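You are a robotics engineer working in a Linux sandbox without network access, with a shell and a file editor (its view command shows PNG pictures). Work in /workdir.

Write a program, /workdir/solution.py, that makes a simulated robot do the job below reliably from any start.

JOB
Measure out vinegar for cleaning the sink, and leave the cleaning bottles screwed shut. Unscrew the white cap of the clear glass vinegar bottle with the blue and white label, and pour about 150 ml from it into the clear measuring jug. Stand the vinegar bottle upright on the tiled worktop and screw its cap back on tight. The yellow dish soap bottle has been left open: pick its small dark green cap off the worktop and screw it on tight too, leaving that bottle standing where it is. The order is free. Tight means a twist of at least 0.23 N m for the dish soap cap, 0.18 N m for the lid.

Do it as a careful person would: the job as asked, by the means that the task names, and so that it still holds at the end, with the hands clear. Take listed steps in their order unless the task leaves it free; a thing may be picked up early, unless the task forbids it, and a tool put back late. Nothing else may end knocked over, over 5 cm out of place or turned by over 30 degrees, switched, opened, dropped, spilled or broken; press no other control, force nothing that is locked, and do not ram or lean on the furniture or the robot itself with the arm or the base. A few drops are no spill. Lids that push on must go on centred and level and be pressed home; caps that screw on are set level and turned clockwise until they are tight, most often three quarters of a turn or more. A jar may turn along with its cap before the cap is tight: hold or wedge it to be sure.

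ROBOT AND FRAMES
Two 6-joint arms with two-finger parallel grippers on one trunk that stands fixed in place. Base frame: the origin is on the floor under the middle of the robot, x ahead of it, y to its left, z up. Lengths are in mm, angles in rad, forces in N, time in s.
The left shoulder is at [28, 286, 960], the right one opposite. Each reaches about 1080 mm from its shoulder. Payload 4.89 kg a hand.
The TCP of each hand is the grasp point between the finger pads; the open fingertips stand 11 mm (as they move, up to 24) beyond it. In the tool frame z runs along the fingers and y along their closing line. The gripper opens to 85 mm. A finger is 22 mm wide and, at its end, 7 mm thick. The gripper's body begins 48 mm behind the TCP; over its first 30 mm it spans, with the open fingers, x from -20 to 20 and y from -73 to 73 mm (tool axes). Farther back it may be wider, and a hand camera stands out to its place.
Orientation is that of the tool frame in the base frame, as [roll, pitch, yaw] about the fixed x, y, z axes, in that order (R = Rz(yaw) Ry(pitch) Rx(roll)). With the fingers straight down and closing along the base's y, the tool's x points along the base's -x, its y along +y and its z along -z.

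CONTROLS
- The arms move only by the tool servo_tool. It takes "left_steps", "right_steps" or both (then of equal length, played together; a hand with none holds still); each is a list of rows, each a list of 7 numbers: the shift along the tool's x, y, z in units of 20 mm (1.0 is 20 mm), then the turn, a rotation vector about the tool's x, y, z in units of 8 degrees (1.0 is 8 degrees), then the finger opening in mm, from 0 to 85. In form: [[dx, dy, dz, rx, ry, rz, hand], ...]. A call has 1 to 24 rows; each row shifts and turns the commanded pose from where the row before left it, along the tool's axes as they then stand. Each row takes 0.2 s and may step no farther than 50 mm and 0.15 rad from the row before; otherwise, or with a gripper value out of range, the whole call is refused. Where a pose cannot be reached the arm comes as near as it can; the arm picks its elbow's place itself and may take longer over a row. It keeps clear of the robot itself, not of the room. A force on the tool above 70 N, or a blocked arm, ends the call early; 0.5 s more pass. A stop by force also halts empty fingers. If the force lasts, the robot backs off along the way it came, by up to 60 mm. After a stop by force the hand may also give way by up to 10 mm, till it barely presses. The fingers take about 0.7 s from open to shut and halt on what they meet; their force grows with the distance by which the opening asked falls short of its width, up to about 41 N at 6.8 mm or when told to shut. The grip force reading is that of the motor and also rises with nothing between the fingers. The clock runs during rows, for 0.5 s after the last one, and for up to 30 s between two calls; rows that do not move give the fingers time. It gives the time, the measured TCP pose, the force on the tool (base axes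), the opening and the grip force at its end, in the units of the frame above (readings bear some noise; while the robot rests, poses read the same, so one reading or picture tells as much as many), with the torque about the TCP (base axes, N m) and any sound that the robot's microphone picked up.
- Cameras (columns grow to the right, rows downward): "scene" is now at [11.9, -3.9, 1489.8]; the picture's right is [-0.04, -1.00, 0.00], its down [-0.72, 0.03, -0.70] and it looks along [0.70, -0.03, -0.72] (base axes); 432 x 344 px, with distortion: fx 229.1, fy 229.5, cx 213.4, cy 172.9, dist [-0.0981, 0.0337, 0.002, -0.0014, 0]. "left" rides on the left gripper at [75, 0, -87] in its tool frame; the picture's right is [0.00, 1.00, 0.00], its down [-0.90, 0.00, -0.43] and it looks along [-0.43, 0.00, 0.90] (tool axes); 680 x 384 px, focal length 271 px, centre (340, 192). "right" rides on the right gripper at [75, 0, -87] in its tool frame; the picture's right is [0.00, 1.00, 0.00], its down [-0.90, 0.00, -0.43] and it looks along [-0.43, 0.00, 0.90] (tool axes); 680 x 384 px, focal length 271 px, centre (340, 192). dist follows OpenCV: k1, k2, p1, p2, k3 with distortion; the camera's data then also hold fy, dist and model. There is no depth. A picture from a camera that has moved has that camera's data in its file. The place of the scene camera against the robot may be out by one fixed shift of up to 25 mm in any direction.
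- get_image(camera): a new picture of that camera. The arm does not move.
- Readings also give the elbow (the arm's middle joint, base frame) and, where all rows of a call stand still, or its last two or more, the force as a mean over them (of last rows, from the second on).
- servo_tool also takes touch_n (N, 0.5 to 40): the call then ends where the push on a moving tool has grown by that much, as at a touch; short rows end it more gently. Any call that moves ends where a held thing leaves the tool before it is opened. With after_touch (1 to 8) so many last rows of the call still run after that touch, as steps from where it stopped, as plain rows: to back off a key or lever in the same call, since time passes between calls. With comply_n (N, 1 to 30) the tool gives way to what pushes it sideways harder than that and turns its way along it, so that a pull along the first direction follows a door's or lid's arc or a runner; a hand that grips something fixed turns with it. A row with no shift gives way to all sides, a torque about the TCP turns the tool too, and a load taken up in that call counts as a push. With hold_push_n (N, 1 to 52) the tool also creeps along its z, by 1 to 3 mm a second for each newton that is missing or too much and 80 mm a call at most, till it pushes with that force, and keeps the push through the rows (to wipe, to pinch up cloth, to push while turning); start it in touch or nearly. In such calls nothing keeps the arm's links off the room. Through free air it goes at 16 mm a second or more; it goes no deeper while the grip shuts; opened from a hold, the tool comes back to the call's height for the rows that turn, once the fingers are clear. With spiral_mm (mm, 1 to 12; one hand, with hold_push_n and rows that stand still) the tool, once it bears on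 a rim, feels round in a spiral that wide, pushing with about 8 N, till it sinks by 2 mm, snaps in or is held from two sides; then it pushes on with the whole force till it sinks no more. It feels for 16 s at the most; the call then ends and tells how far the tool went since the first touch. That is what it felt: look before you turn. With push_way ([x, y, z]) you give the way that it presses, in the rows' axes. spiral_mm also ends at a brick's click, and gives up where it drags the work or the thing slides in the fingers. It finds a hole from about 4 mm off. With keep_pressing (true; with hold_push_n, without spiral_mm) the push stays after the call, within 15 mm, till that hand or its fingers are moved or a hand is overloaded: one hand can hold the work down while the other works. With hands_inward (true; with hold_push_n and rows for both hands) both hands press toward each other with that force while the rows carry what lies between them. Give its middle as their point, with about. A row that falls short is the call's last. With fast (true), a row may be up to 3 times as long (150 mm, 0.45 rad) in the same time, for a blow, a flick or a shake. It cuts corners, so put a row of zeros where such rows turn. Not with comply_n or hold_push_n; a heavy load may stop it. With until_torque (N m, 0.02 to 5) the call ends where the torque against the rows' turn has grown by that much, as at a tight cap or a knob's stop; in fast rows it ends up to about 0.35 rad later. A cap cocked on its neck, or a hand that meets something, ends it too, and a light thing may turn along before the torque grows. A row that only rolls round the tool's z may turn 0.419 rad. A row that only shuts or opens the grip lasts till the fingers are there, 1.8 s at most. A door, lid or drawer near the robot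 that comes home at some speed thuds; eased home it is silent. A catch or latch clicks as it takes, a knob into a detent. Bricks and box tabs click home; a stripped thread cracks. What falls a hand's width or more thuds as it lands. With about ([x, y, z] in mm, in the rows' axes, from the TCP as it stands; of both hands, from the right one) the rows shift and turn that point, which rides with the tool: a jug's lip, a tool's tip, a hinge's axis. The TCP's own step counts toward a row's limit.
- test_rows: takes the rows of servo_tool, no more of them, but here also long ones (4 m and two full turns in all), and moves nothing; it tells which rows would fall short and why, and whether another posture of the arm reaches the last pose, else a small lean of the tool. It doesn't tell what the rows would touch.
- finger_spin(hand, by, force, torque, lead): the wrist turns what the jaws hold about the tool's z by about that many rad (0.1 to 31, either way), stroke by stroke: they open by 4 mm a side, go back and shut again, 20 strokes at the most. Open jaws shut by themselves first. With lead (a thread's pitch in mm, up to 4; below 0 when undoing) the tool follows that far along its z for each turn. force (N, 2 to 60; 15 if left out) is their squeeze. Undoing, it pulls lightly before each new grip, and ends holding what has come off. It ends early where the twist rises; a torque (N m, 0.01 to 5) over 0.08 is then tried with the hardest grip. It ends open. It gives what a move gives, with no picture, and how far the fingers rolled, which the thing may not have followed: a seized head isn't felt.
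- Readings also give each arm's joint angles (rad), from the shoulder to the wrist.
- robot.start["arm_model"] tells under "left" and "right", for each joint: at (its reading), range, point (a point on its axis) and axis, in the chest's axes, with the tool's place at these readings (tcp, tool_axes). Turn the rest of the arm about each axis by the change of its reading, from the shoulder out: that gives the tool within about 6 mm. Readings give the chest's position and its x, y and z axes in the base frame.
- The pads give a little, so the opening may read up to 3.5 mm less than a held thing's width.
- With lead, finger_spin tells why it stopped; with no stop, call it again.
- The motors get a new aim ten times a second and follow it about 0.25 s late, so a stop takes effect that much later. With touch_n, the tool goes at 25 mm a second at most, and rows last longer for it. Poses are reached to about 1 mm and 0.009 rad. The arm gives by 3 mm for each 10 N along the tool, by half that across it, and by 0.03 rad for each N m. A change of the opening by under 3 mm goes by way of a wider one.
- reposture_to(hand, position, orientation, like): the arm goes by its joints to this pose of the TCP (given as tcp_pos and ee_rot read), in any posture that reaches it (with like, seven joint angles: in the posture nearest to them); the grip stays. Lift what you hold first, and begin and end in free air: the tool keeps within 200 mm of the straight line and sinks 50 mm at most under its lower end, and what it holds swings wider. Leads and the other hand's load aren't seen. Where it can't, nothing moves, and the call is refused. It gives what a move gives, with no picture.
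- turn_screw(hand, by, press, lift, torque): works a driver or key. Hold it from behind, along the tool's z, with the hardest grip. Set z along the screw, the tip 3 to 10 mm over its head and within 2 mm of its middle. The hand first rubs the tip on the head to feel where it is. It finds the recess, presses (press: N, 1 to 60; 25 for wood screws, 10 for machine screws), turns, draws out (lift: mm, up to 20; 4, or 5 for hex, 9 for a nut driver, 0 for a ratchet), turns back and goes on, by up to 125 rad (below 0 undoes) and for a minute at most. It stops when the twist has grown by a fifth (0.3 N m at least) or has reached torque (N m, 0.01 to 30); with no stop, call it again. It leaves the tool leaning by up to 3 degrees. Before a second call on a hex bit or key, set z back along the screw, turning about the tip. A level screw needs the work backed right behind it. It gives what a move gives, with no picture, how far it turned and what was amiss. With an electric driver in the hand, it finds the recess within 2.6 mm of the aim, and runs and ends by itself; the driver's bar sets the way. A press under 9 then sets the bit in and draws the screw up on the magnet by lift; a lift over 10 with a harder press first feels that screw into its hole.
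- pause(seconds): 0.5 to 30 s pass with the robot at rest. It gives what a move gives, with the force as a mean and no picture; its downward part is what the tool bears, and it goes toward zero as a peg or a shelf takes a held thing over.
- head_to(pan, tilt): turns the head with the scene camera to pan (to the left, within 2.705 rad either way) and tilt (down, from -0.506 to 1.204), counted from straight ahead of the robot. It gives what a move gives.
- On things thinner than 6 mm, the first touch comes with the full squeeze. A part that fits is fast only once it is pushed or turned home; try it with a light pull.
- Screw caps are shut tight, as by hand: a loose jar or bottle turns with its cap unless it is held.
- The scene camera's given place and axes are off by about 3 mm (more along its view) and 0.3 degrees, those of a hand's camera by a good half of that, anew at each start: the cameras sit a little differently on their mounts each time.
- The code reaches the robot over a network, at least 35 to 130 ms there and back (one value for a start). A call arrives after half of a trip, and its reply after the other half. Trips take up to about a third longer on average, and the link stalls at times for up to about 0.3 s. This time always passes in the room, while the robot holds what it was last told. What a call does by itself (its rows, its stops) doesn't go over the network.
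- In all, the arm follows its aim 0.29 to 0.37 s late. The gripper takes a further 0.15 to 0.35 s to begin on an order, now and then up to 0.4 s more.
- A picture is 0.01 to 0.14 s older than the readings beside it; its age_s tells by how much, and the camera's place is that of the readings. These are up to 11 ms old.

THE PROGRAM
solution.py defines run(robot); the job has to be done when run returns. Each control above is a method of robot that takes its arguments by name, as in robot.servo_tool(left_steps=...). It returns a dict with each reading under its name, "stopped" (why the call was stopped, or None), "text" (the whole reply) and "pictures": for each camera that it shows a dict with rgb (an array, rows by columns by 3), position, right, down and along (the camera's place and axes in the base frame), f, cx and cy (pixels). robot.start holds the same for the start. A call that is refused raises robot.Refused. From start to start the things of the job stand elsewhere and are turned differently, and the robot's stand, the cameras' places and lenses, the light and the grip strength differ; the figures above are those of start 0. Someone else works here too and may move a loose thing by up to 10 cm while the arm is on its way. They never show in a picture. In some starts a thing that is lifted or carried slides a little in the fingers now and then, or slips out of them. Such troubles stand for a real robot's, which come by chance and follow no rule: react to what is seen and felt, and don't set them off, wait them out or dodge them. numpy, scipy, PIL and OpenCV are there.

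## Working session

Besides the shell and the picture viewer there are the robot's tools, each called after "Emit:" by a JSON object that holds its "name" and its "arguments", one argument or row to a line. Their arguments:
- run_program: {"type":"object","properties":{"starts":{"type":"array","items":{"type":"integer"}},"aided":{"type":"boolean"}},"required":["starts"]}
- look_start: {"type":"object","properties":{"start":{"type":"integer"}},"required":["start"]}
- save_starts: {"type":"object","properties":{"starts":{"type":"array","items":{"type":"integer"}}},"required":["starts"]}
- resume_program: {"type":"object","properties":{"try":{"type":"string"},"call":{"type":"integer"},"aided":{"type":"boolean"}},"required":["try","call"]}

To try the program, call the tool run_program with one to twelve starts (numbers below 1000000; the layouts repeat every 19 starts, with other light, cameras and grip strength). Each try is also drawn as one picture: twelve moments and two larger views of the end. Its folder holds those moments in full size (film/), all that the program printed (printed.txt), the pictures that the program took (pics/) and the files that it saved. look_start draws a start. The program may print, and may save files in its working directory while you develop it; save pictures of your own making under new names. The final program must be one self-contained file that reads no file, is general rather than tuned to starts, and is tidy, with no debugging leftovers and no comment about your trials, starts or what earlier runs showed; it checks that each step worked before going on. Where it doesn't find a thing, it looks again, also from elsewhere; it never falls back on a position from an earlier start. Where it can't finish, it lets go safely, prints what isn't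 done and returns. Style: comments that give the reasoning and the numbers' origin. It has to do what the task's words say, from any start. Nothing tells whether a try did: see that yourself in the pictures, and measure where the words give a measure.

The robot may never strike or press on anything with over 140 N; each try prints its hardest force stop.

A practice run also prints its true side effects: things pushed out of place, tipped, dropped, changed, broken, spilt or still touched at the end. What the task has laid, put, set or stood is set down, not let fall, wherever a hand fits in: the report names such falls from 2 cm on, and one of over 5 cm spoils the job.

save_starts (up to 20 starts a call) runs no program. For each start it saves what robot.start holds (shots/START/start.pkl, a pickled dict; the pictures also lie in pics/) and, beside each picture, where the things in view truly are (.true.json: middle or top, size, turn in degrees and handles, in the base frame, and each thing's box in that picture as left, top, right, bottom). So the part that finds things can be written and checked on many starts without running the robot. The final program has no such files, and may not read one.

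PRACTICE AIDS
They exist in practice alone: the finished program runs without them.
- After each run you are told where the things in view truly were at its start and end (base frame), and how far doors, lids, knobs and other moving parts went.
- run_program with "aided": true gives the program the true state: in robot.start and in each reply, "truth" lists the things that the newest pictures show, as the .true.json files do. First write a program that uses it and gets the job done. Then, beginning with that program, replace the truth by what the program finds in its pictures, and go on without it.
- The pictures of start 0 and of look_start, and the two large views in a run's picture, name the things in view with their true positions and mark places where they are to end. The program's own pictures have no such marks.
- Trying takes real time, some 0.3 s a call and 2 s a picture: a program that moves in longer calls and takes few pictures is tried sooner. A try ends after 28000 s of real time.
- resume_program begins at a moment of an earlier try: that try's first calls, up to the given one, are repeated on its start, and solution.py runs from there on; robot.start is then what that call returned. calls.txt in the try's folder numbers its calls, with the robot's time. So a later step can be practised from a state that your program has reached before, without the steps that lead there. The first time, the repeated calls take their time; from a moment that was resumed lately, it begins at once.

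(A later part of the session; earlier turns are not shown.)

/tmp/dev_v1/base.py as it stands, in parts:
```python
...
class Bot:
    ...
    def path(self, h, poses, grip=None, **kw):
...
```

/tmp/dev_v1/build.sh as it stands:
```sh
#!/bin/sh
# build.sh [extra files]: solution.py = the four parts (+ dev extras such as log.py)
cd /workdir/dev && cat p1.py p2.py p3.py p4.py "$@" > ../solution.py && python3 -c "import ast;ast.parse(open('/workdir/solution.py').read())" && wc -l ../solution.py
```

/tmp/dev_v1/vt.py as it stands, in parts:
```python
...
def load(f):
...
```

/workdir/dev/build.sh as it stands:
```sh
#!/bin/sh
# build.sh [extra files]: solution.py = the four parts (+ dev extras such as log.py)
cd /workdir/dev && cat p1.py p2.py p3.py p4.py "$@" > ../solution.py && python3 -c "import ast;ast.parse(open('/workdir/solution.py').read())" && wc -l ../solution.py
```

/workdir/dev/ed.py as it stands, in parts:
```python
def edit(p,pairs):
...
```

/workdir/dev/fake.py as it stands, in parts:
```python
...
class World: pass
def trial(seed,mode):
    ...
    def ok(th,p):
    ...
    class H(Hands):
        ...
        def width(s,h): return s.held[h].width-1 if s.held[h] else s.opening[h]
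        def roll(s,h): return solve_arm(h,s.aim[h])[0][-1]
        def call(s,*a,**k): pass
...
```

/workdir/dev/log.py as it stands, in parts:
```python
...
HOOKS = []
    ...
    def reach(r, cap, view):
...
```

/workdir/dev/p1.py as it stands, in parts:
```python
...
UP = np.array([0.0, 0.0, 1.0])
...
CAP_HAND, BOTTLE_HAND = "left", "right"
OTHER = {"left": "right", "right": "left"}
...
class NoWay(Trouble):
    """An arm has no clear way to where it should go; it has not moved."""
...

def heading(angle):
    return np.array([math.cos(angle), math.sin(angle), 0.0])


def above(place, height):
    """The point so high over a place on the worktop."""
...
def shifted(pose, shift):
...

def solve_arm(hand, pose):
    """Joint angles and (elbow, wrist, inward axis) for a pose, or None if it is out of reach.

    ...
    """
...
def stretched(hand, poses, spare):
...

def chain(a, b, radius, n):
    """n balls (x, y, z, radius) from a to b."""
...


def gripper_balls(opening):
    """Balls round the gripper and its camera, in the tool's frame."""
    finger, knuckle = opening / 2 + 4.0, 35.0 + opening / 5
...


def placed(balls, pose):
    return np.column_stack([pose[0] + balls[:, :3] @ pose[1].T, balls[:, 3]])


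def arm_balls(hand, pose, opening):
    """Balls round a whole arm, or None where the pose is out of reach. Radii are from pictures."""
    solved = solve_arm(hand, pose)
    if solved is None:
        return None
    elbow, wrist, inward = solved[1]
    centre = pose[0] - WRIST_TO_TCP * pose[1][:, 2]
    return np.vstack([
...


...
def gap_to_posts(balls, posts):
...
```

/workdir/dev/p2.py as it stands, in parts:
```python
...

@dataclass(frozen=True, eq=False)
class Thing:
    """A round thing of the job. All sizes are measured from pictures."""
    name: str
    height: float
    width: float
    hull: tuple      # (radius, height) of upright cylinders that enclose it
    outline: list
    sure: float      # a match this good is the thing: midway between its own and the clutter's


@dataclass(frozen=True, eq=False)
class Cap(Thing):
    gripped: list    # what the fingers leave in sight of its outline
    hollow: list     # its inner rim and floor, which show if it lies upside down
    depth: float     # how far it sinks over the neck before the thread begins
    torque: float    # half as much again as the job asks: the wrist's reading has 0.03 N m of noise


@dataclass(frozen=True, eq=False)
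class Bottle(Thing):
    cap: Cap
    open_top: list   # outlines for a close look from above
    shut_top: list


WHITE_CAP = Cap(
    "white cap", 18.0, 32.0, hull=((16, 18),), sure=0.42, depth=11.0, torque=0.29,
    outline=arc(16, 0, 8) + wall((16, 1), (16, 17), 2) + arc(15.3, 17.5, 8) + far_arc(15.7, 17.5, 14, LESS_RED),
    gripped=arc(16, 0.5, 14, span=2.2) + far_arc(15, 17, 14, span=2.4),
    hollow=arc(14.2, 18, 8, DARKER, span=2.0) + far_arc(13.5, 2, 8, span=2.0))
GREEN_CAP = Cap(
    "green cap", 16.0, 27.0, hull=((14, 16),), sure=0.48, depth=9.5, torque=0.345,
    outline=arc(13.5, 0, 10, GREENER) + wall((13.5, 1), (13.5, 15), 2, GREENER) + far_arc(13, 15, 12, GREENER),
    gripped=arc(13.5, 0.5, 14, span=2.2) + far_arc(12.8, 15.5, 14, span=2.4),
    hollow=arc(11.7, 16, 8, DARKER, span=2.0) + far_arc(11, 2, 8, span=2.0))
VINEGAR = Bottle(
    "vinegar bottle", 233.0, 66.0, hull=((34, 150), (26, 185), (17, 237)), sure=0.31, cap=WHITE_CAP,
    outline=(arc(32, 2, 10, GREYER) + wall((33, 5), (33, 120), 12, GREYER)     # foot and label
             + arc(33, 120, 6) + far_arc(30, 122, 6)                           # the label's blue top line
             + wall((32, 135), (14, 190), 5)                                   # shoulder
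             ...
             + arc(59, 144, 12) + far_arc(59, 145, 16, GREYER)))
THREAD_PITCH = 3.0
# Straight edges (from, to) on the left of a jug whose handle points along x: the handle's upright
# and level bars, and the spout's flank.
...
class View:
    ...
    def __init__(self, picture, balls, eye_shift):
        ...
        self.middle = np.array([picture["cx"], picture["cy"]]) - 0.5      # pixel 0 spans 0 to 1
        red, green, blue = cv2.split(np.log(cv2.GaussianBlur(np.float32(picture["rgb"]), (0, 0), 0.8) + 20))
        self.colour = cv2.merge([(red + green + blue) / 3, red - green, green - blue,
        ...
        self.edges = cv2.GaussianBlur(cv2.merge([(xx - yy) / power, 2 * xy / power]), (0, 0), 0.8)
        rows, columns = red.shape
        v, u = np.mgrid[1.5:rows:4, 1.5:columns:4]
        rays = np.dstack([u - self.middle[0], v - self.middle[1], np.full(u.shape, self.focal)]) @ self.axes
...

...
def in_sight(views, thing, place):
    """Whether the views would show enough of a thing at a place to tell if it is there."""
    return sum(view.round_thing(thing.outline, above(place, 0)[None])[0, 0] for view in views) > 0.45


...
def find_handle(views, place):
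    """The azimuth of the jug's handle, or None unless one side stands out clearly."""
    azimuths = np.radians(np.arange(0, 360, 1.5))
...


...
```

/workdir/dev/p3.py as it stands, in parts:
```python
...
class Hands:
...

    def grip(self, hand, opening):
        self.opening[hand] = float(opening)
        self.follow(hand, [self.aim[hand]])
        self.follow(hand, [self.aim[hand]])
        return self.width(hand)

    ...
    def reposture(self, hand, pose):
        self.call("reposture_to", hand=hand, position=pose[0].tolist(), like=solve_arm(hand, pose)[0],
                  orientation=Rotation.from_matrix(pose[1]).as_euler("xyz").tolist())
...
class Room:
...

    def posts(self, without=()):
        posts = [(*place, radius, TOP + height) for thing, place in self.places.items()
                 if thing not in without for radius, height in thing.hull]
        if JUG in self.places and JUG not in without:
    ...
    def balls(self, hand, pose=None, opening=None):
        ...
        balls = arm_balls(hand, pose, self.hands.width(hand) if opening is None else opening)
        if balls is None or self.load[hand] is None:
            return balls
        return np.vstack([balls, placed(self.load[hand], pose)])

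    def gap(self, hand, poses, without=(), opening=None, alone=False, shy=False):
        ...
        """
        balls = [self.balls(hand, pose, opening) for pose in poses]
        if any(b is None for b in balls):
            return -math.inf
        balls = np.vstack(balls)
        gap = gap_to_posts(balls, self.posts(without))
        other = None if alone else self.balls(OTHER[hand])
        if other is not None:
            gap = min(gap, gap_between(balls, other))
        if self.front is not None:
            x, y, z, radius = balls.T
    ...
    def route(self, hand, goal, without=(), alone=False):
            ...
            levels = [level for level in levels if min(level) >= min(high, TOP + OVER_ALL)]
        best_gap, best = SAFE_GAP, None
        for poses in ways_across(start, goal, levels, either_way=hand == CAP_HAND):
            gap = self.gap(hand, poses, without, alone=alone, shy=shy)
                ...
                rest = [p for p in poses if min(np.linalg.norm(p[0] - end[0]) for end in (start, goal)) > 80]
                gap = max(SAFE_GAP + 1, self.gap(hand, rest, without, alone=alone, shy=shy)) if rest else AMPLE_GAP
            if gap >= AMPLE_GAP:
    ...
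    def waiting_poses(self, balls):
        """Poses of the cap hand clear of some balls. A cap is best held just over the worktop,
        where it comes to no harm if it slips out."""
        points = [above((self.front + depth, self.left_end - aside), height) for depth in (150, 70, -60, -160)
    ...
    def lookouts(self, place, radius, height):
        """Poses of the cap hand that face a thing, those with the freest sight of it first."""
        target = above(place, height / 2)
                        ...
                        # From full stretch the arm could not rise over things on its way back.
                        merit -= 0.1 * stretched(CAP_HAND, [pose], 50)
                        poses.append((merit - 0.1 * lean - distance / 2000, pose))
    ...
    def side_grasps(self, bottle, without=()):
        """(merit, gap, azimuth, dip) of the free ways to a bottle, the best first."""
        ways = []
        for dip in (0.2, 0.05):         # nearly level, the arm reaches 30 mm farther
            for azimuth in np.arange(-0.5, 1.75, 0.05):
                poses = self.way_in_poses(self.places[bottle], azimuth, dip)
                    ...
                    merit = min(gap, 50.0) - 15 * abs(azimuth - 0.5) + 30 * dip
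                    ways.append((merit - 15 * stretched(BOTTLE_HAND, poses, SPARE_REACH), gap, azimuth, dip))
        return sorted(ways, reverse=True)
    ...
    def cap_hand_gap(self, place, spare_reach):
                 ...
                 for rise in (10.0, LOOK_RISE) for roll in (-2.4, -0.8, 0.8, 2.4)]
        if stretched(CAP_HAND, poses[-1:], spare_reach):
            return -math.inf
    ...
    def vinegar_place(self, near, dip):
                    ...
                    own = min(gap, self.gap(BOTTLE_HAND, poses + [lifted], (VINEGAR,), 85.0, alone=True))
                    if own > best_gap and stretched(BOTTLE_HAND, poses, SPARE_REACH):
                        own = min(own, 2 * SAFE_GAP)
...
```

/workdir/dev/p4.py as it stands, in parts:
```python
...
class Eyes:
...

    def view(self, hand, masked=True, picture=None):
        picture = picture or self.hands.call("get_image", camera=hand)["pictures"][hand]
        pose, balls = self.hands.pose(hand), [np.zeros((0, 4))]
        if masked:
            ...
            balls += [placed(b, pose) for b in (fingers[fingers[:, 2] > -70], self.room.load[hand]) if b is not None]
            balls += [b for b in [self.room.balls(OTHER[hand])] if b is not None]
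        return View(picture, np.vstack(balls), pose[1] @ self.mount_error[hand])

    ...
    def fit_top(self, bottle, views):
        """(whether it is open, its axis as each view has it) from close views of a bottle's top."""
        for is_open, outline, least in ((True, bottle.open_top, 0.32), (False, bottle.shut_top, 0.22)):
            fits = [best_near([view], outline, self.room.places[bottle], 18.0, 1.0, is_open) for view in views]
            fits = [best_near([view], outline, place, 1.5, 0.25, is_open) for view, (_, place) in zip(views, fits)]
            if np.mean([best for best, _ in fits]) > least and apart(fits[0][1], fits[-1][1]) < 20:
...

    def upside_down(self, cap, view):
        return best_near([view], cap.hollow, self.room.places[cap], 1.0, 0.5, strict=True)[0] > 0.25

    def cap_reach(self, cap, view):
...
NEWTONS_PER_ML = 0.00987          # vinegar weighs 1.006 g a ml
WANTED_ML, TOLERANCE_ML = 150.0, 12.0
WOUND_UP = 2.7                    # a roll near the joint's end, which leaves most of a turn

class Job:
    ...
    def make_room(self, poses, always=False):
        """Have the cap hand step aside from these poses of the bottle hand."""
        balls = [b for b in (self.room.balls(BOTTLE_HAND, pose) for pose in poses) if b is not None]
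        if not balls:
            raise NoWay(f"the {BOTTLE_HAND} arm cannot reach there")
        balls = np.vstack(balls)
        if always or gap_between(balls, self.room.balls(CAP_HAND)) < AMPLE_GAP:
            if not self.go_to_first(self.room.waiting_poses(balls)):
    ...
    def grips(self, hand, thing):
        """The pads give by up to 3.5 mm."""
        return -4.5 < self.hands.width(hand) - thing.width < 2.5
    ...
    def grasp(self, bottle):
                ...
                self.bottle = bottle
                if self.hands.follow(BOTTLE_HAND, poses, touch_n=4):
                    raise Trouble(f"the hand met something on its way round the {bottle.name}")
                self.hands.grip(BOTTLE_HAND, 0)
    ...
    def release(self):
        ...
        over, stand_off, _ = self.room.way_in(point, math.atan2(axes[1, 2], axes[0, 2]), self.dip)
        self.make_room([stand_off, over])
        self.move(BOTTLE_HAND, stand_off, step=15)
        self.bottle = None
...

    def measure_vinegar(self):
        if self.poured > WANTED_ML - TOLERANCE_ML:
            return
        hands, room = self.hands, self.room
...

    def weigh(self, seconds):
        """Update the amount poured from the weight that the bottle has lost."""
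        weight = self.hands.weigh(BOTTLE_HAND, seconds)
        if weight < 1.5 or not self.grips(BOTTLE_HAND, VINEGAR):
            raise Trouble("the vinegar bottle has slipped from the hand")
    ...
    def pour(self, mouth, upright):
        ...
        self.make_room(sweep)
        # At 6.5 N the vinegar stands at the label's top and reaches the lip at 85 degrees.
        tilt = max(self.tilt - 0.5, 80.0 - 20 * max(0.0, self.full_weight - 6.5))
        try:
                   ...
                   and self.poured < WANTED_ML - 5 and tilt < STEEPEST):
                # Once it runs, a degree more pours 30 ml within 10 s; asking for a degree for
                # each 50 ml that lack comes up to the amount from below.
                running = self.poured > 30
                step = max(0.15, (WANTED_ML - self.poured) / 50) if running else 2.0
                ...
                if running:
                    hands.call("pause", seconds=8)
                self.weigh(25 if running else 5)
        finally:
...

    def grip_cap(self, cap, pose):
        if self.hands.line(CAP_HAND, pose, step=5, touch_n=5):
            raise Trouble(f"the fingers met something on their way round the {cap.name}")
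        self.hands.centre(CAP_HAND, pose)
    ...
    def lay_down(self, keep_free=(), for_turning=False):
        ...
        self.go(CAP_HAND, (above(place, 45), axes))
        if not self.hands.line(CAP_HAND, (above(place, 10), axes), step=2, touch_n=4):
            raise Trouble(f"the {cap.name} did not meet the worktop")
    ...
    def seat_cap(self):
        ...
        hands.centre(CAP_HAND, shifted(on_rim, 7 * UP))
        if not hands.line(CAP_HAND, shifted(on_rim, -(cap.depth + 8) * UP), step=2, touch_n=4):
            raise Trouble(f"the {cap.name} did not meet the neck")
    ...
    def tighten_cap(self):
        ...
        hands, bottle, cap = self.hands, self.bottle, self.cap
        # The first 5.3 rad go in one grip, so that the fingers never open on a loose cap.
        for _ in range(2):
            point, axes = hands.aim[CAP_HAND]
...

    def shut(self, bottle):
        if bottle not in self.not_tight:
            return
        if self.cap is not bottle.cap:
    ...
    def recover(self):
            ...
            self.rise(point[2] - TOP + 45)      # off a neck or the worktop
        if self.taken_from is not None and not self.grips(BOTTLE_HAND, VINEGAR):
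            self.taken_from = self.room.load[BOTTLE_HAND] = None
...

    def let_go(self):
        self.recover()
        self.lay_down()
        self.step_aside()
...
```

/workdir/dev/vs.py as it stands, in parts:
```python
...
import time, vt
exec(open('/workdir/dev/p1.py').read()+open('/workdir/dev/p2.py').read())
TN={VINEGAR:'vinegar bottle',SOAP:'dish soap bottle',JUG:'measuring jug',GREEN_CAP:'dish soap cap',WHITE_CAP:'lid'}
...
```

```bash
cd /workdir; cat > dev/margins.py <<'EOF'
import re,sys,glob,collections,ast
D=collections.defaultdict(list)
for r in sys.argv[1:]:
    if r.endswith('015_start105'): continue
    tag=''
    for l in open(r+'/printed.txt'):
        if l.startswith('=='): tag=l.split(' ',3)[3].strip().split('_')[0]
        m=re.match(r'\s+loc (\d+) ([a-z ]+) (\d) (True|False) ([\d.]+)',l)
        if m: D[('loc',m[2],tag,m[4])].append((float(m[5]),r[-3:]))
        m=re.match(r'\s+top ([a-z ]+) (True|False) .*(\[\[[^\[]*\], \[[^\[]*\]\])$',l)
        if m:
            o,s=ast.literal_eval(m[3]); D[('open merit',m[1],m[2])].append((round(sum(o)/len(o),2),r[-3:]))
            if m[2]=='False': D[('shut merit',m[1])].append((round(sum(s)/len(s),2),r[-3:]))
        m=re.match(r'\s+hollow (\w+) ([\d.]+)',l)
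        if m: D[('hollow',m[1])].append((float(m[2]),r[-3:]))
        m=re.match(r'\s+reach ([\d.]+) ([\d.]+)',l)
        if m: D[('reach',)].append((float(m[2]),r[-3:]))
for k in sorted(D): v=sorted(D[k]); print(k,len(v),v[:3],'...',v[len(v)//2][0],'...',v[-2:])
EOF
python3 dev/margins.py runs/015_start* runs/019_start* runs/021_start*; grep -h worktop runs/01[59]_start*/printed.txt | awk '{printf "%s/%s ", $2, $3}'
```

```text
('hollow', 'False') 55 [(0.0, '100'), (0.0, '103'), (0.0, '104')] ... 0.07 ... [(0.14, '106'), (0.15, '102')]
('loc', 'dish soap bottle', 'grasp', 'False') 1 [(0.29, '135')] ... 0.29 ... [(0.29, '135')]
('loc', 'dish soap bottle', 'grasp', 'True') 9 [(0.51, '141'), (0.65, '131'), (0.65, '141')] ... 0.69 ... [(0.71, '131'), (0.71, '138')]
('loc', 'dish soap bottle', 'hold', 'True') 46 [(0.61, '105'), (0.62, '128'), (0.63, '115')] ... 0.68 ... [(0.71, '114'), (0.71, '127')]
('loc', 'dish soap bottle', 'search', 'True') 3 [(0.55, '135'), (0.7, '135'), (0.71, '135')] ... 0.7 ... [(0.7, '135'), (0.71, '135')]
('loc', 'dish soap bottle', 'survey', 'True') 27 [(0.55, '100'), (0.55, '113'), (0.57, '110')] ... 0.69 ... [(0.74, '112'), (0.76, '131')]
('loc', 'green cap', 'pick', 'True') 58 [(0.65, '100'), (0.65, '107'), (0.66, '114')] ... 0.69 ... [(0.72, '138'), (0.72, '141')]
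('loc', 'green cap', 'survey', 'True') 27 [(0.64, '128'), (0.68, '124'), (0.72, '104')] ... 0.77 ... [(0.8, '116'), (0.8, '130')]
('loc', 'measuring jug', 'search', 'True') 60 [(0.34, '101'), (0.34, '117'), (0.34, '135')] ... 0.41 ... [(0.49, '124'), (0.5, '127')]
('loc', 'measuring jug', 'survey', 'True') 27 [(0.41, '113'), (0.41, '117'), (0.42, '100')] ... 0.46 ... [(0.51, '106'), (0.51, '107')]
('loc', 'vinegar bottle', 'grasp', 'True') 12 [(0.45, '135'), (0.52, '135'), (0.53, '138')] ... 0.55 ... [(0.58, '131'), (0.59, '135')]
('loc', 'vinegar bottle', 'hold', 'True') 52 [(0.43, '111'), (0.44, '104'), (0.45, '130')] ... 0.53 ... [(0.59, '109'), (0.59, '112')]
('loc', 'vinegar bottle', 'survey', 'True') 27 [(0.41, '117'), (0.45, '128'), (0.48, '104')] ... 0.55 ... [(0.6, '131'), (0.61, '102')]
('loc', 'white cap', 'pick', 'True') 60 [(0.47, '104'), (0.5, '100'), (0.5, '135')] ... 0.66 ... [(0.73, '141'), (0.74, '135')]
('loc', 'white cap', 'search', 'True') 1 [(0.6, '104')] ... 0.6 ... [(0.6, '104')]
('open merit', 'dish soap bottle', 'False') 27 [(0.02, '111'), (0.02, '130'), (0.03, '101')] ... 0.03 ... [(0.04, '131'), (0.05, '127')]
('open merit', 'dish soap bottle', 'True') 27 [(0.64, '111'), (0.64, '113'), (0.65, '109')] ... 0.67 ... [(0.69, '127'), (0.69, '138')]
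('open merit', 'vinegar bottle', 'False') 54 [(0.08, '114'), (0.09, '109'), (0.09, '114')] ... 0.12 ... [(0.16, '112'), (0.16, '127')]
('open merit', 'vinegar bottle', 'True') 27 [(0.45, '127'), (0.46, '131'), (0.49, '100')] ... 0.52 ... [(0.56, '130'), (0.57, '117')]
('reach',) 54 [(0.36, '104'), (0.4, '103'), (0.4, '135')] ... 0.58 ... [(0.72, '115'), (0.74, '109')]
('shut merit', 'dish soap bottle') 27 [(0.59, '100'), (0.59, '113'), (0.6, '135')] ... 0.67 ... [(0.69, '124'), (0.7, '109')]
('shut merit', 'vinegar bottle') 54 [(0.47, '114'), (0.48, '104'), (0.48, '127')] ... 0.58 ... [(0.64, '105'), (0.65, '124')]
396.0/626.0 398.0/676.0 446.0/722.0 396.0/722.0 398.0/724.0 450.0/672.0 the/white 498.0/724.0 500.0/624.0 448.0/674.0 396.0/670.0 400.0/674.0 450.0/722.0 450.0/672.0 394.0/676.0 450.0/724.0 448.0/676.0 450.0/724.0 502.0/676.0 398.0/624.0 450.0/674.0 448.0/674.0 448.0/672.0 398.0/674.0 448.0/726.0 
```

```bash
cd /workdir; for r in runs/01[2459]_start* runs/021_start*; do echo -n "${r##*start}:$(grep -o 'stopped in row [0-9]* (right hand)' $r/printed.txt | awk '{printf "%s,", $4}') "; done; echo
cat > dev/x5.py <<'EOF'

def slipper(job, S, truth):
    lift = job.lift; n = [0]
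    def g():
        lift(); n[0] += 1
        if n[0] == 1:
            job.hands.grip('right', 70); job.hands.grip('right', 0); print('LET SLIP')
    job.lift = g
HOOKS.append(slipper)
EOF
dev/build.sh log.py x5.py
```

```text
58:19, 59:19, 72:20, 73: 74:19, 88:18,17, 73:19, 76:19, 100:19, 101:19, 102:19, 103:19, 104:19, 105:23,19, 106:18, 107:19, 108:18, 109:18, 110:19, 111:19, 105:19, 112:19, 113:19, 114:19, 115:18, 116:19, 117:17, 118:19, 124:19, 127:19, 128:19, 130:18, 131:19, 135:19, 138:19, 141:19, 
1504 ../solution.py
```

Emit:
{"name": "run_program", "arguments": {
  "starts": [149],
  "aided": true
}}

```text
start 149: the program ran to its end; ended at 748 s after 227 calls; force stops 0; side effects: none; picture: runs/022_start149/film.png
truly, at the start (base frame, mm): vinegar bottle middle [566.0, 63.0, 1019.0], turned 41.0 degrees; measuring jug middle [581.0, -78.0, 975.0], turned -13.0 degrees; tiled worktop top [820.0, 20.0, 903.0], turned -90.0 degrees; dish soap bottle middle [680.0, 346.0, 996.0], turned -13.0 degrees; lid middle [566.0, 63.0, 1130.0], turned 41.0 degrees; dish soap cap middle [530.0, 250.0, 911.0], turned -90.0 degrees
truly, at the end (base frame, mm): vinegar bottle middle [541.0, 431.0, 1019.0], turned 109.0 degrees; measuring jug middle [581.0, -78.0, 975.0], turned -13.0 degrees; tiled worktop top [820.0, 20.0, 903.0], turned -90.0 degrees; dish soap bottle middle [680.0, 347.0, 996.0], turned -13.0 degrees; lid middle [541.0, 431.0, 1131.0], turned -7.0 degrees; dish soap cap middle [680.0, 347.0, 1084.0], turned 169.0 degrees; kettle lid middle [846.0, 594.0, 1118.0], turned to -0.0 degrees (shut 0.0, open 82.0); kettle switch middle [772.0, 512.0, 941.0], turned to 0.0 degrees (shut 0.0, open 14.0); kettle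 middle [855.0, 567.0, 1017.0], turned -70.0 degrees; kettle base middle [844.0, 597.0, 914.0], turned -70.0 degrees
truly, parts that move: kettle lid turns from 0 (shut) to 82 (open) degrees: -0 at the start, -0 to -0 on the way, -0 at the end; kettle switch turns from 0 (shut) to 14 (open) degrees: 0 at the start, 0 to 0 on the way, 0 at the end; food waste caddy lid turns from 0 (shut) to 108 (open) degrees: -0 at the start, -0 to -0 on the way, -0 at the end
```

```bash
cd /workdir; grep -v '^\s*$' runs/022_start149/printed.txt | cut -c1-150 | sed -n 8,62p
```

```text
   worktop 450.0 726.0 [820.0, 20.0, 903.0]
== 10 26.4 grasp_vinegar bottle
   grasp vinegar bottle [[13.77 14.52  0.05  0.2 ]]
   loc 14 vinegar bottle 1 True 0.49 [565.  62.] err [-1. -1.] 
   loc 17 vinegar bottle 1 True 0.47 [567.  63.] err [1. 0.] 
== 24 57.5 unscrew
   top vinegar bottle False [[567.2, 64.2], [566.9, 62.0]] err [1.  0.1] [[0.08, 0.1], [0.54, 0.66]]
   >> 34 99.5 finger_spin ['fingers rolled: -5.428', 'strokes: 3', 'stopped: it has come off its thread and is still held']
   roll 2.731 31.6
   place (array([540., 430.]), 0.9)
== 35 101.9 lay_down
   capplace [645. 185.]
   >> 39 118.2 servo_tool ['stopped in row 14 (left hand): the force on the tool changed by as much as was asked; the commanded ']
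== 42 122.5 search_measuring jug
   loc 44 measuring jug 1 True 0.41 [568.5 -74. ] err [2.1 0.6] (346, -13.0)
LET SLIP
Trouble: the vinegar bottle has slipped from the hand
== 52 172.2 recover
   place (array([540., 430.]), 0.9)
   >> 57 184.8 servo_tool ['stopped in row 9 (right hand): the force on the tool changed by as much as was asked; the commanded ']
== 67 204.1 grasp_vinegar bottle
   grasp vinegar bottle [[54.5  78.34  0.6   0.2 ]]
   loc 70 vinegar bottle 1 True 0.45 [538. 429.] err [-2. -1.] 
   loc 73 vinegar bottle 1 True 0.52 [540.  430.5] err [0.  0.5] 
== 80 232.1 unscrew
   top vinegar bottle True [[540.2, 430.0], [540.8, 430.2]] err [0.5 0.1] [[0.61, 0.57], [0.31, 0.29]]
   place (array([540., 430.]), 0.9)
== 85 243.4 lay_down
== 85 243.4 search_measuring jug
   loc 87 measuring jug 1 True 0.43 [568.5 -74. ] err [2.1 0.6] (346, -13.0)
   weigh 30 0.0 0 6.46
== 91 288.2 pour
   way (np.float64(0.15000000000000013), 1)
== 92 292.7 search_measuring jug
   loc 95 measuring jug 1 True 0.36 [569.  -73.5] err [2.6 1.1] (346, -13.0)
   weigh 5 82.0 -1 6.46
   weigh 5 84.0 1 6.46
   weigh 5 86.0 14 6.46
   weigh 5 88.0 63 6.46
   weigh 25 89.7 136 6.46
   weigh 25 90.0 137 6.46
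   weigh 25 90.3 154 6.46
   weigh 30 90.3 152 6.46
   place (array([540., 430.]), 0.9)
   >> 120 493.6 servo_tool ['stopped in row 19 (right hand): the force on the tool changed by as much as was asked; the commanded']
== 124 499.0 lay_down
== 124 499.0 pick_up_lid
   loc 132 white cap 1 True 0.7 [646.5 184. ] err [0.5 0. ] 
   loc 134 white cap 1 True 0.61 [645.5 184. ] err [-0.5  0. ] 
   hollow False 0.08 0
== 141 532.9 grasp_vinegar bottle
   grasp vinegar bottle [[54.5 76.7  0.6  0.2]]
   loc 144 vinegar bottle 1 True 0.41 [540.  429.7] err [-1.  -0.3] 
   loc 147 vinegar bottle 1 True 0.47 [540.5 430.7] err [-0.5  0.7] 
== 154 563.2 seat_cap
```

```bash
cd /workdir; cat > /tmp/e.py <<'EOF'
import sys; sys.path.insert(0,'dev')
from ed import edit, between
s=open('dev/p1.py').read()
a=s.index('def solve_arm'); b=s.index('def chain')
s=s[:a]+'''@dataclass
class Posture:
    """An arm at a pose or, if that is not in reach, about as near to it as the arm comes."""
    in_reach: bool
    joints: list
    elbow: np.ndarray
    wrist: np.ndarray
    inward: np.ndarray      # the axis of shoulder and elbow, pointing toward the trunk


def solve_arm(hand, pose):
    """The posture for a pose.

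    The elbow is always up. The bottle hand works with its wrist flipped, so that the forearm
    lies above a level gripper and not below it, where the worktop is.
    """
    point, axes = pose
    side = 1.0 if hand == "right" else -1.0
    flip = -1.0 if hand == BOTTLE_HAND else 1.0
    along = axes[:, 2]
    centre = point - WRIST_TO_TCP * along - ARM_BASE[hand]
    radius = max(WRIST_ASIDE, math.hypot(centre[0], centre[1]))
    swing = math.atan2(centre[1], centre[0]) - side * math.asin(WRIST_ASIDE / radius)
    out, inward = heading(swing), side * heading(swing + math.pi / 2)
    nod = math.atan2(-flip * along @ out, -flip * along[2])
    link = out * math.cos(nod) - UP * math.sin(nod)
    wrist = centre - WRIST_LINK * link
    far, high = wrist @ out, wrist[2]
    bend = arc_cos((far ** 2 + high ** 2 - UPPER_ARM ** 2 - FOREARM ** 2) / (2 * UPPER_ARM * FOREARM))
    lift = math.atan2(far, high) - math.atan2(FOREARM * math.sin(bend), UPPER_ARM + FOREARM * math.cos(bend))
    pitch = (lift + bend - nod + 1.3) % (2 * math.pi) - 1.3
    yaw = arc_cos(along @ inward)
    roll = side * math.atan2(link @ axes[:, 1], -link @ axes[:, 0])
    # The joints' ranges less a margin. Elbow and wrist also keep off their singular postures, and
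    # the wrist's yaw keeps the camera off the forearm.
    in_reach = (radius > WRIST_ASIDE + 40 and -1.5 < lift < 1.8 and 0.2 < bend < 2.75
                and -1.08 < pitch < 4.6 and 0.3 < yaw < 2.55 and abs(roll) < 2.98)
    elbow = UPPER_ARM * (out * math.sin(lift) + UP * math.cos(lift))
    return Posture(in_reach, [side * swing, lift, 0.0, bend, pitch, flip * yaw, roll],
                   ARM_BASE[hand] + elbow, ARM_BASE[hand] + wrist, inward)


def reaches(hand, poses, spare=0.0):
    """Whether the arm reaches all the poses, with so many mm to spare."""
    outward = (pose[0] - ARM_BASE[hand] for pose in poses)
    return all(solve_arm(hand, shifted(pose, spare * way / np.linalg.norm(way))).in_reach
               for pose, way in zip(poses, outward))


'''+s[b:]
open('dev/p1.py','w').write(s)
edit('dev/p1.py',[('''def heading(angle):''','''def arc_cos(cosine):
    return math.acos(min(1.0, max(-1.0, cosine)))


def heading(angle):'''),
('''    """Balls round a whole arm, or None where the pose is out of reach. Radii are from pictures."""
    solved = solve_arm(hand, pose)
    if solved is None:
        return None
    elbow, wrist, inward = solved[1]
''','''    """Balls round a whole arm. The links' radii and side offsets are measured from pictures."""
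    posture = solve_arm(hand, pose)
    elbow, wrist, inward = posture.elbow, posture.wrist, posture.inward
''')])
edit('dev/p3.py',[("like=solve_arm(hand, pose)[0],","like=solve_arm(hand, pose).joints,"),
("""        if balls is None or self.load[hand] is None:
            return balls
        return np.vstack([balls, placed(self.load[hand], pose)])
""","""        return balls if self.load[hand] is None else np.vstack([balls, placed(self.load[hand], pose)])
"""),
("""        balls = [self.balls(hand, pose, opening) for pose in poses]
        if any(b is None for b in balls):
            return -math.inf
        balls = np.vstack(balls)
        gap = gap_to_posts(balls, self.posts(without))
        other = None if alone else self.balls(OTHER[hand])
        if other is not None:
            gap = min(gap, gap_between(balls, other))
""","""        if not reaches(hand, poses):
            return -math.inf
        balls = np.vstack([self.balls(hand, pose, opening) for pose in poses])
        gap = gap_to_posts(balls, self.posts(without))
        if not alone:
            gap = min(gap, gap_between(balls, self.balls(OTHER[hand])))
"""),
("""        best_gap, best = SAFE_GAP, None
        for poses in ways_across""","""        best_gap, best = min(SAFE_GAP, ends - 3), None
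        for poses in ways_across"""),
("gap = max(SAFE_GAP + 1, self.gap(hand, rest, without, alone=alone, shy=shy)) if rest else AMPLE_GAP","gap = self.gap(hand, rest, without, alone=alone, shy=shy) if rest else AMPLE_GAP"),
("merit -= 0.1 * stretched(CAP_HAND, [pose], 50)","merit += 0.1 * reaches(CAP_HAND, [pose], spare=50)"),
("merit - 15 * stretched(BOTTLE_HAND, poses, SPARE_REACH)","merit + 15 * reaches(BOTTLE_HAND, poses, SPARE_REACH)"),
("if stretched(CAP_HAND, poses[-1:], spare_reach):","if not reaches(CAP_HAND, poses, spare_reach):"),
("if own > best_gap and stretched(BOTTLE_HAND, poses, SPARE_REACH):","if not reaches(BOTTLE_HAND, poses, SPARE_REACH):"),
])
edit('dev/p4.py',[("""            balls += [b for b in [self.room.balls(OTHER[hand])] if b is not None]
""","""            balls.append(self.room.balls(OTHER[hand]))
"""),
("""        balls = [b for b in (self.room.balls(BOTTLE_HAND, pose) for pose in poses) if b is not None]
        if not balls:
            raise NoWay(f"the {BOTTLE_HAND} arm cannot reach there")
        balls = np.vstack(balls)
""","""        balls = np.vstack([self.room.balls(BOTTLE_HAND, pose) for pose in poses])
"""),
("""        self.make_room([stand_off, over])
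""","""        stand_off[0][2] = max(stand_off[0][2], point[2])      # it is higher if the bottle has slipped down
        self.make_room([stand_off, over])
"""),
('''    def weigh(self, seconds):
        """Update''','''    def bears_bottle(self, weight):
        """Even empty, the vinegar bottle would weigh more than 1.5 N."""
        return weight > 1.5 and self.grips(BOTTLE_HAND, VINEGAR)

    def weigh(self, seconds):
        """Update'''),
("if weight < 1.5 or not self.grips(BOTTLE_HAND, VINEGAR):","if not self.bears_bottle(weight):"),
("if self.taken_from is not None and not self.grips(BOTTLE_HAND, VINEGAR):","if self.taken_from is not None and not self.bears_bottle(self.hands.weigh(BOTTLE_HAND, 1)):"),
])
edit('dev/fake.py',[("solve_arm(h,s.aim[h])[0][-1]","solve_arm(h,s.aim[h]).joints[-1]")])
EOF
python3 /tmp/e.py; grep -n 'stretched\|solve_arm' dev/p?.py; export OMP_NUM_THREADS=1; (python3 dev/fake.py noise 0 57 > /tmp/f1.txt ) &  (python3 dev/fake.py drop 300 338) > /tmp/f2.txt; wait; cat /tmp/f1.txt /tmp/f2.txt | grep -E 'BAD|Trouble|\(-' | cut -c1-400 | head -20;  cat /tmp/f1.txt /tmp/f2.txt | wc -l
```

```text
dev/p1.py:90:def solve_arm(hand, pose):
dev/p1.py:125:    return all(solve_arm(hand, shifted(pose, spare * way / np.linalg.norm(way))).in_reach
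dev/p1.py:152:    posture = solve_arm(hand, pose)
dev/p3.py:77:        self.call("reposture_to", hand=hand, position=pose[0].tolist(), like=solve_arm(hand, pose).joints,
307 BAD holds 2 carry 1932 cpu 2 (8, 'run/attempt/<lambda>/shut/tighten_cap') (31, 'trial/run/attempt/measure_vinegar/pour') [('drop', 'white cap', [183.0, -103.0])] (['Trouble: there is no room to pick up the white cap', 'Poured 149 ml by weight. Not done: the vinegar bottle is not screwed shut'], {'vin': [120.0, -64.0], 'dis': [225.0, 55.0], 'mea': [96.0, -295.0], 'gre': [95.0, 153.0]}, 1.2, np.
95
```

```bash
cd /workdir; cat > /tmp/e.py <<'EOF'
import sys; sys.path.insert(0,'dev')
from ed import edit, between
s=open('dev/p1.py').read()
s='''"""Pour 150 ml of vinegar into the measuring jug and leave both cleaning bottles screwed shut.

The right hand holds a bottle from the side, so that it cannot turn, while the left hand works its
cap from above. Things are found by matching their outlines in the hand cameras' pictures, and are
looked at again before each grasp. The amount poured is the weight that the bottle loses.

Lengths are in mm, angles in rad and forces in N, in the base frame unless a comment says
otherwise. A pose is (point, axes), with the tool's axes as columns; a place is (x, y).
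"""
'''+s
open('dev/p1.py','w').write(s)
edit('dev/p1.py',[('''    """Balls round the gripper and its camera, in the tool's frame."""''','''    """Balls round the gripper's body, knuckles, fingers and camera, from their given sizes, in the tool's frame."""'''),
('''def placed(balls, pose):
''','''def placed(balls, pose):
    """Balls that ride with the tool, in the base frame."""
''')])
edit('dev/p2.py',[("""THREAD_PITCH = 3.0
""","""THREAD_PITCH = 3.0               # the usual pitch of such bottle caps
"""),
("""        red, green, blue = cv2.split(""","""        # The offset of 20 keeps the logarithm from swelling the grain in the shadows.
        red, green, blue = cv2.split("""),
("""        rows, columns = red.shape
""","""        # What the robot covers, tested at every fourth pixel, and the picture's border tell nothing.
        rows, columns = red.shape
"""),
('''    """Whether the views would show enough of a thing at a place to tell if it is there."""''','''    """Whether the views would show about half of a thing at a place, enough to tell if it is there."""'''),
('''    """The azimuth of the jug's handle, or None unless one side stands out clearly."""''','''    """The azimuth of the jug's handle, or None unless one side beats all others by a quarter."""'''),
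])
edit('dev/p3.py',[('''    def grip(self, hand, opening):
''','''    def grip(self, hand, opening):
        """Set the fingers; the second row lets them settle, as they may begin up to 0.75 s late."""
'''),
("""        self.follow(hand, [self.aim[hand]])
        return self.width(hand)
""","""        self.follow(hand, [self.aim[hand]])
"""),
('''    def posts(self, without=()):
''','''    def posts(self, without=()):
        """The things on the worktop, as upright cylinders."""
'''),
('''        """Poses of the cap hand clear of some balls. A cap is best held just over the worktop,
        where it comes to no harm if it slips out."""''','''        """Poses of the cap hand clear of some balls: high up at the worktop's left end or, with a
        cap in it, low over a bare spot, as one would hold a small thing that can roll."""'''),
('''        """Poses of the cap hand that face a thing, those with the freest sight of it first."""''','''        """Poses of the cap hand that face a thing: first by how freely they see it, then steep and near."""'''),
('''        """(merit, gap, azimuth, dip) of the free ways to a bottle, the best first."""''','''        """(merit, gap, azimuth, dip) of the free ways to a bottle, the best first.

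        Given room, an azimuth near 0.5 rad is best: the wrist is then in the middle of its range.
        """'''),
])
edit('dev/p4.py',[('''    def view(self, hand, masked=True, picture=None):
''','''    def view(self, hand, masked=True, picture=None):
        """A view from a hand; unmasked for a close look, in which the fingers' balls would hide too much."""
'''),
('''        """(whether it is open, its axis as each view has it) from close views of a bottle's top."""''','''        """(whether it is open, its axis as each view has it) from close views of a bottle's top.

        Here and in the close looks below, the least merit is about half that of a true match.
        """'''),
('''    def upside_down(self, cap, view):
''','''    def upside_down(self, cap, view):
        """Whether a close view shows the inside of a cap that lies on the worktop."""
'''),
("""WANTED_ML, TOLERANCE_ML = 150.0, 12.0
""","""WANTED_ML = 150.0
TOLERANCE_ML = 12.0               # three times the noise of the difference of two 30 s weighings
"""),
('''        """The pads give by up to 3.5 mm."""''','''        """Whether the opening fits a thing's width; the pads give by up to 3.5 mm."""'''),
("""        # At 6.5 N the vinegar stands at the label's top and reaches the lip at 85 degrees.
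""","""        # At 6.5 N the vinegar stands at the label's top and reaches the lip at 85 degrees; the steps
        # begin 5 degrees short of that, and sooner for a fuller bottle.
"""),
("""                # Once it runs, a degree more pours 30 ml within 10 s; asking for a degree for
                # each 50 ml that lack comes up to the amount from below.
""","""                # The surface in the level bottle, 110 square cm, lies 15 cm behind the lip, so a degree
                # more pours 30 ml. A degree for each 50 ml that lack comes up to the amount from below.
"""),
("""                    hands.call("pause", seconds=8)
""","""                    hands.call("pause", seconds=8)      # the stream dies away
"""),
('''    def grip_cap(self, cap, pose):
''','''    def grip_cap(self, cap, pose):
        """Go down round a cap by touch and grip it."""
'''),
('''    def measure_vinegar(self):
''','''    def measure_vinegar(self):
        """Open the vinegar bottle, pour what still lacks into the jug and stand the bottle down."""
'''),
('''    def shut(self, bottle):
''','''    def shut(self, bottle):
        """Fetch a bottle's cap, screw it on tight and take both hands away."""
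'''),
('''    def let_go(self):
''','''    def let_go(self):
        """Set down whatever is still held and take both hands clear."""
'''),
("""        # The first 5.3 rad go in one grip, so that the fingers never open on a loose cap.
""","""        # The first 5.3 rad, the joint's range, go in one grip, so that the fingers never open on a
        # loose cap. A twist of 0.15 N m is well over the thread's friction and short of tight.
"""),
("""                if self.hands.follow(BOTTLE_HAND, poses, touch_n=4):
""","""                if self.hands.follow(BOTTLE_HAND, poses, touch_n=LIGHT_TOUCH):
"""),
("step=5, touch_n=5)","step=5, touch_n=LIGHT_TOUCH + 1)"),
("(above(place, 10), axes), step=2, touch_n=4)","(above(place, 10), axes), step=2, touch_n=LIGHT_TOUCH)"),
("* UP), step=2, touch_n=4)","* UP), step=2, touch_n=LIGHT_TOUCH)"),
("""WOUND_UP = 2.7 ""","""LIGHT_TOUCH = 4.0                 # well over the 0.5 N of noise in the force reading
WOUND_UP = 2.7 """),
])
EOF
python3 /tmp/e.py; dev/build.sh; awk 'length>120{print FILENAME": "FNR": "length}' solution.py; python3 - <<'EOF'
import ast,collections,re
src=open('/workdir/solution.py').read(); t=ast.parse(src)
words=collections.Counter(re.findall(r'\w+',src))
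for n in ast.walk(t):
    if isinstance(n,(ast.FunctionDef,ast.ClassDef)) and words[n.name]<2: print('unused def',n.name)
    if isinstance(n,ast.FunctionDef):
        st={x.id for x in ast.walk(n) if isinstance(x,ast.Name) and isinstance(x.ctx,ast.Store)}|{a.arg for a in n.args.args}
        ld={x.id for x in ast.walk(n) if isinstance(x,ast.Name) and isinstance(x.ctx,ast.Load)}
        if st-ld-{'_','self'}: print(n.name,st-ld-{'_','self'})
ld={x.id for x in ast.walk(t) if isinstance(x,ast.Name) and isinstance(x.ctx,ast.Load)}
at={x.attr for x in ast.walk(t) if isinstance(x,ast.Attribute) and isinstance(x.ctx,ast.Load)}
for n in t.body:
    if isinstance(n,ast.Assign):
        for x in ast.walk(n):
            if isinstance(x,ast.Name) and isinstance(x.ctx,ast.Store) and x.id not in ld: print('unused',x.id)
for n in ast.walk(t):
    if isinstance(n,ast.FunctionDef) and n.name not in ld|at: print('never called',n.name)
EOF
export OMP_NUM_THREADS=1; python3 dev/fake.py plain 0 3 | cut -c1-60; grep -n -i -E 'trial|start [0-9]|earlier run|debug|TODO' solution.py
```

```text
1458 ../solution.py
never called __init__
never called __init__
never called __init__
never called __init__
never called __init__
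0 ok  holds 2 carry 1897 cpu 2 (9, 'attempt/<lambda>/shut/se
1 ok  holds 2 carry 1646 cpu 2 (26, 'attempt/<lambda>/shut/s
2 ok  holds 2 carry 1618 cpu 2 (9, 'run/attempt/<lambda>/shu
```

```bash
cd /workdir && wc -l solution.py && python -c "import ast;ast.parse(open('solution.py').read())"
```

```text
1458 solution.py
```

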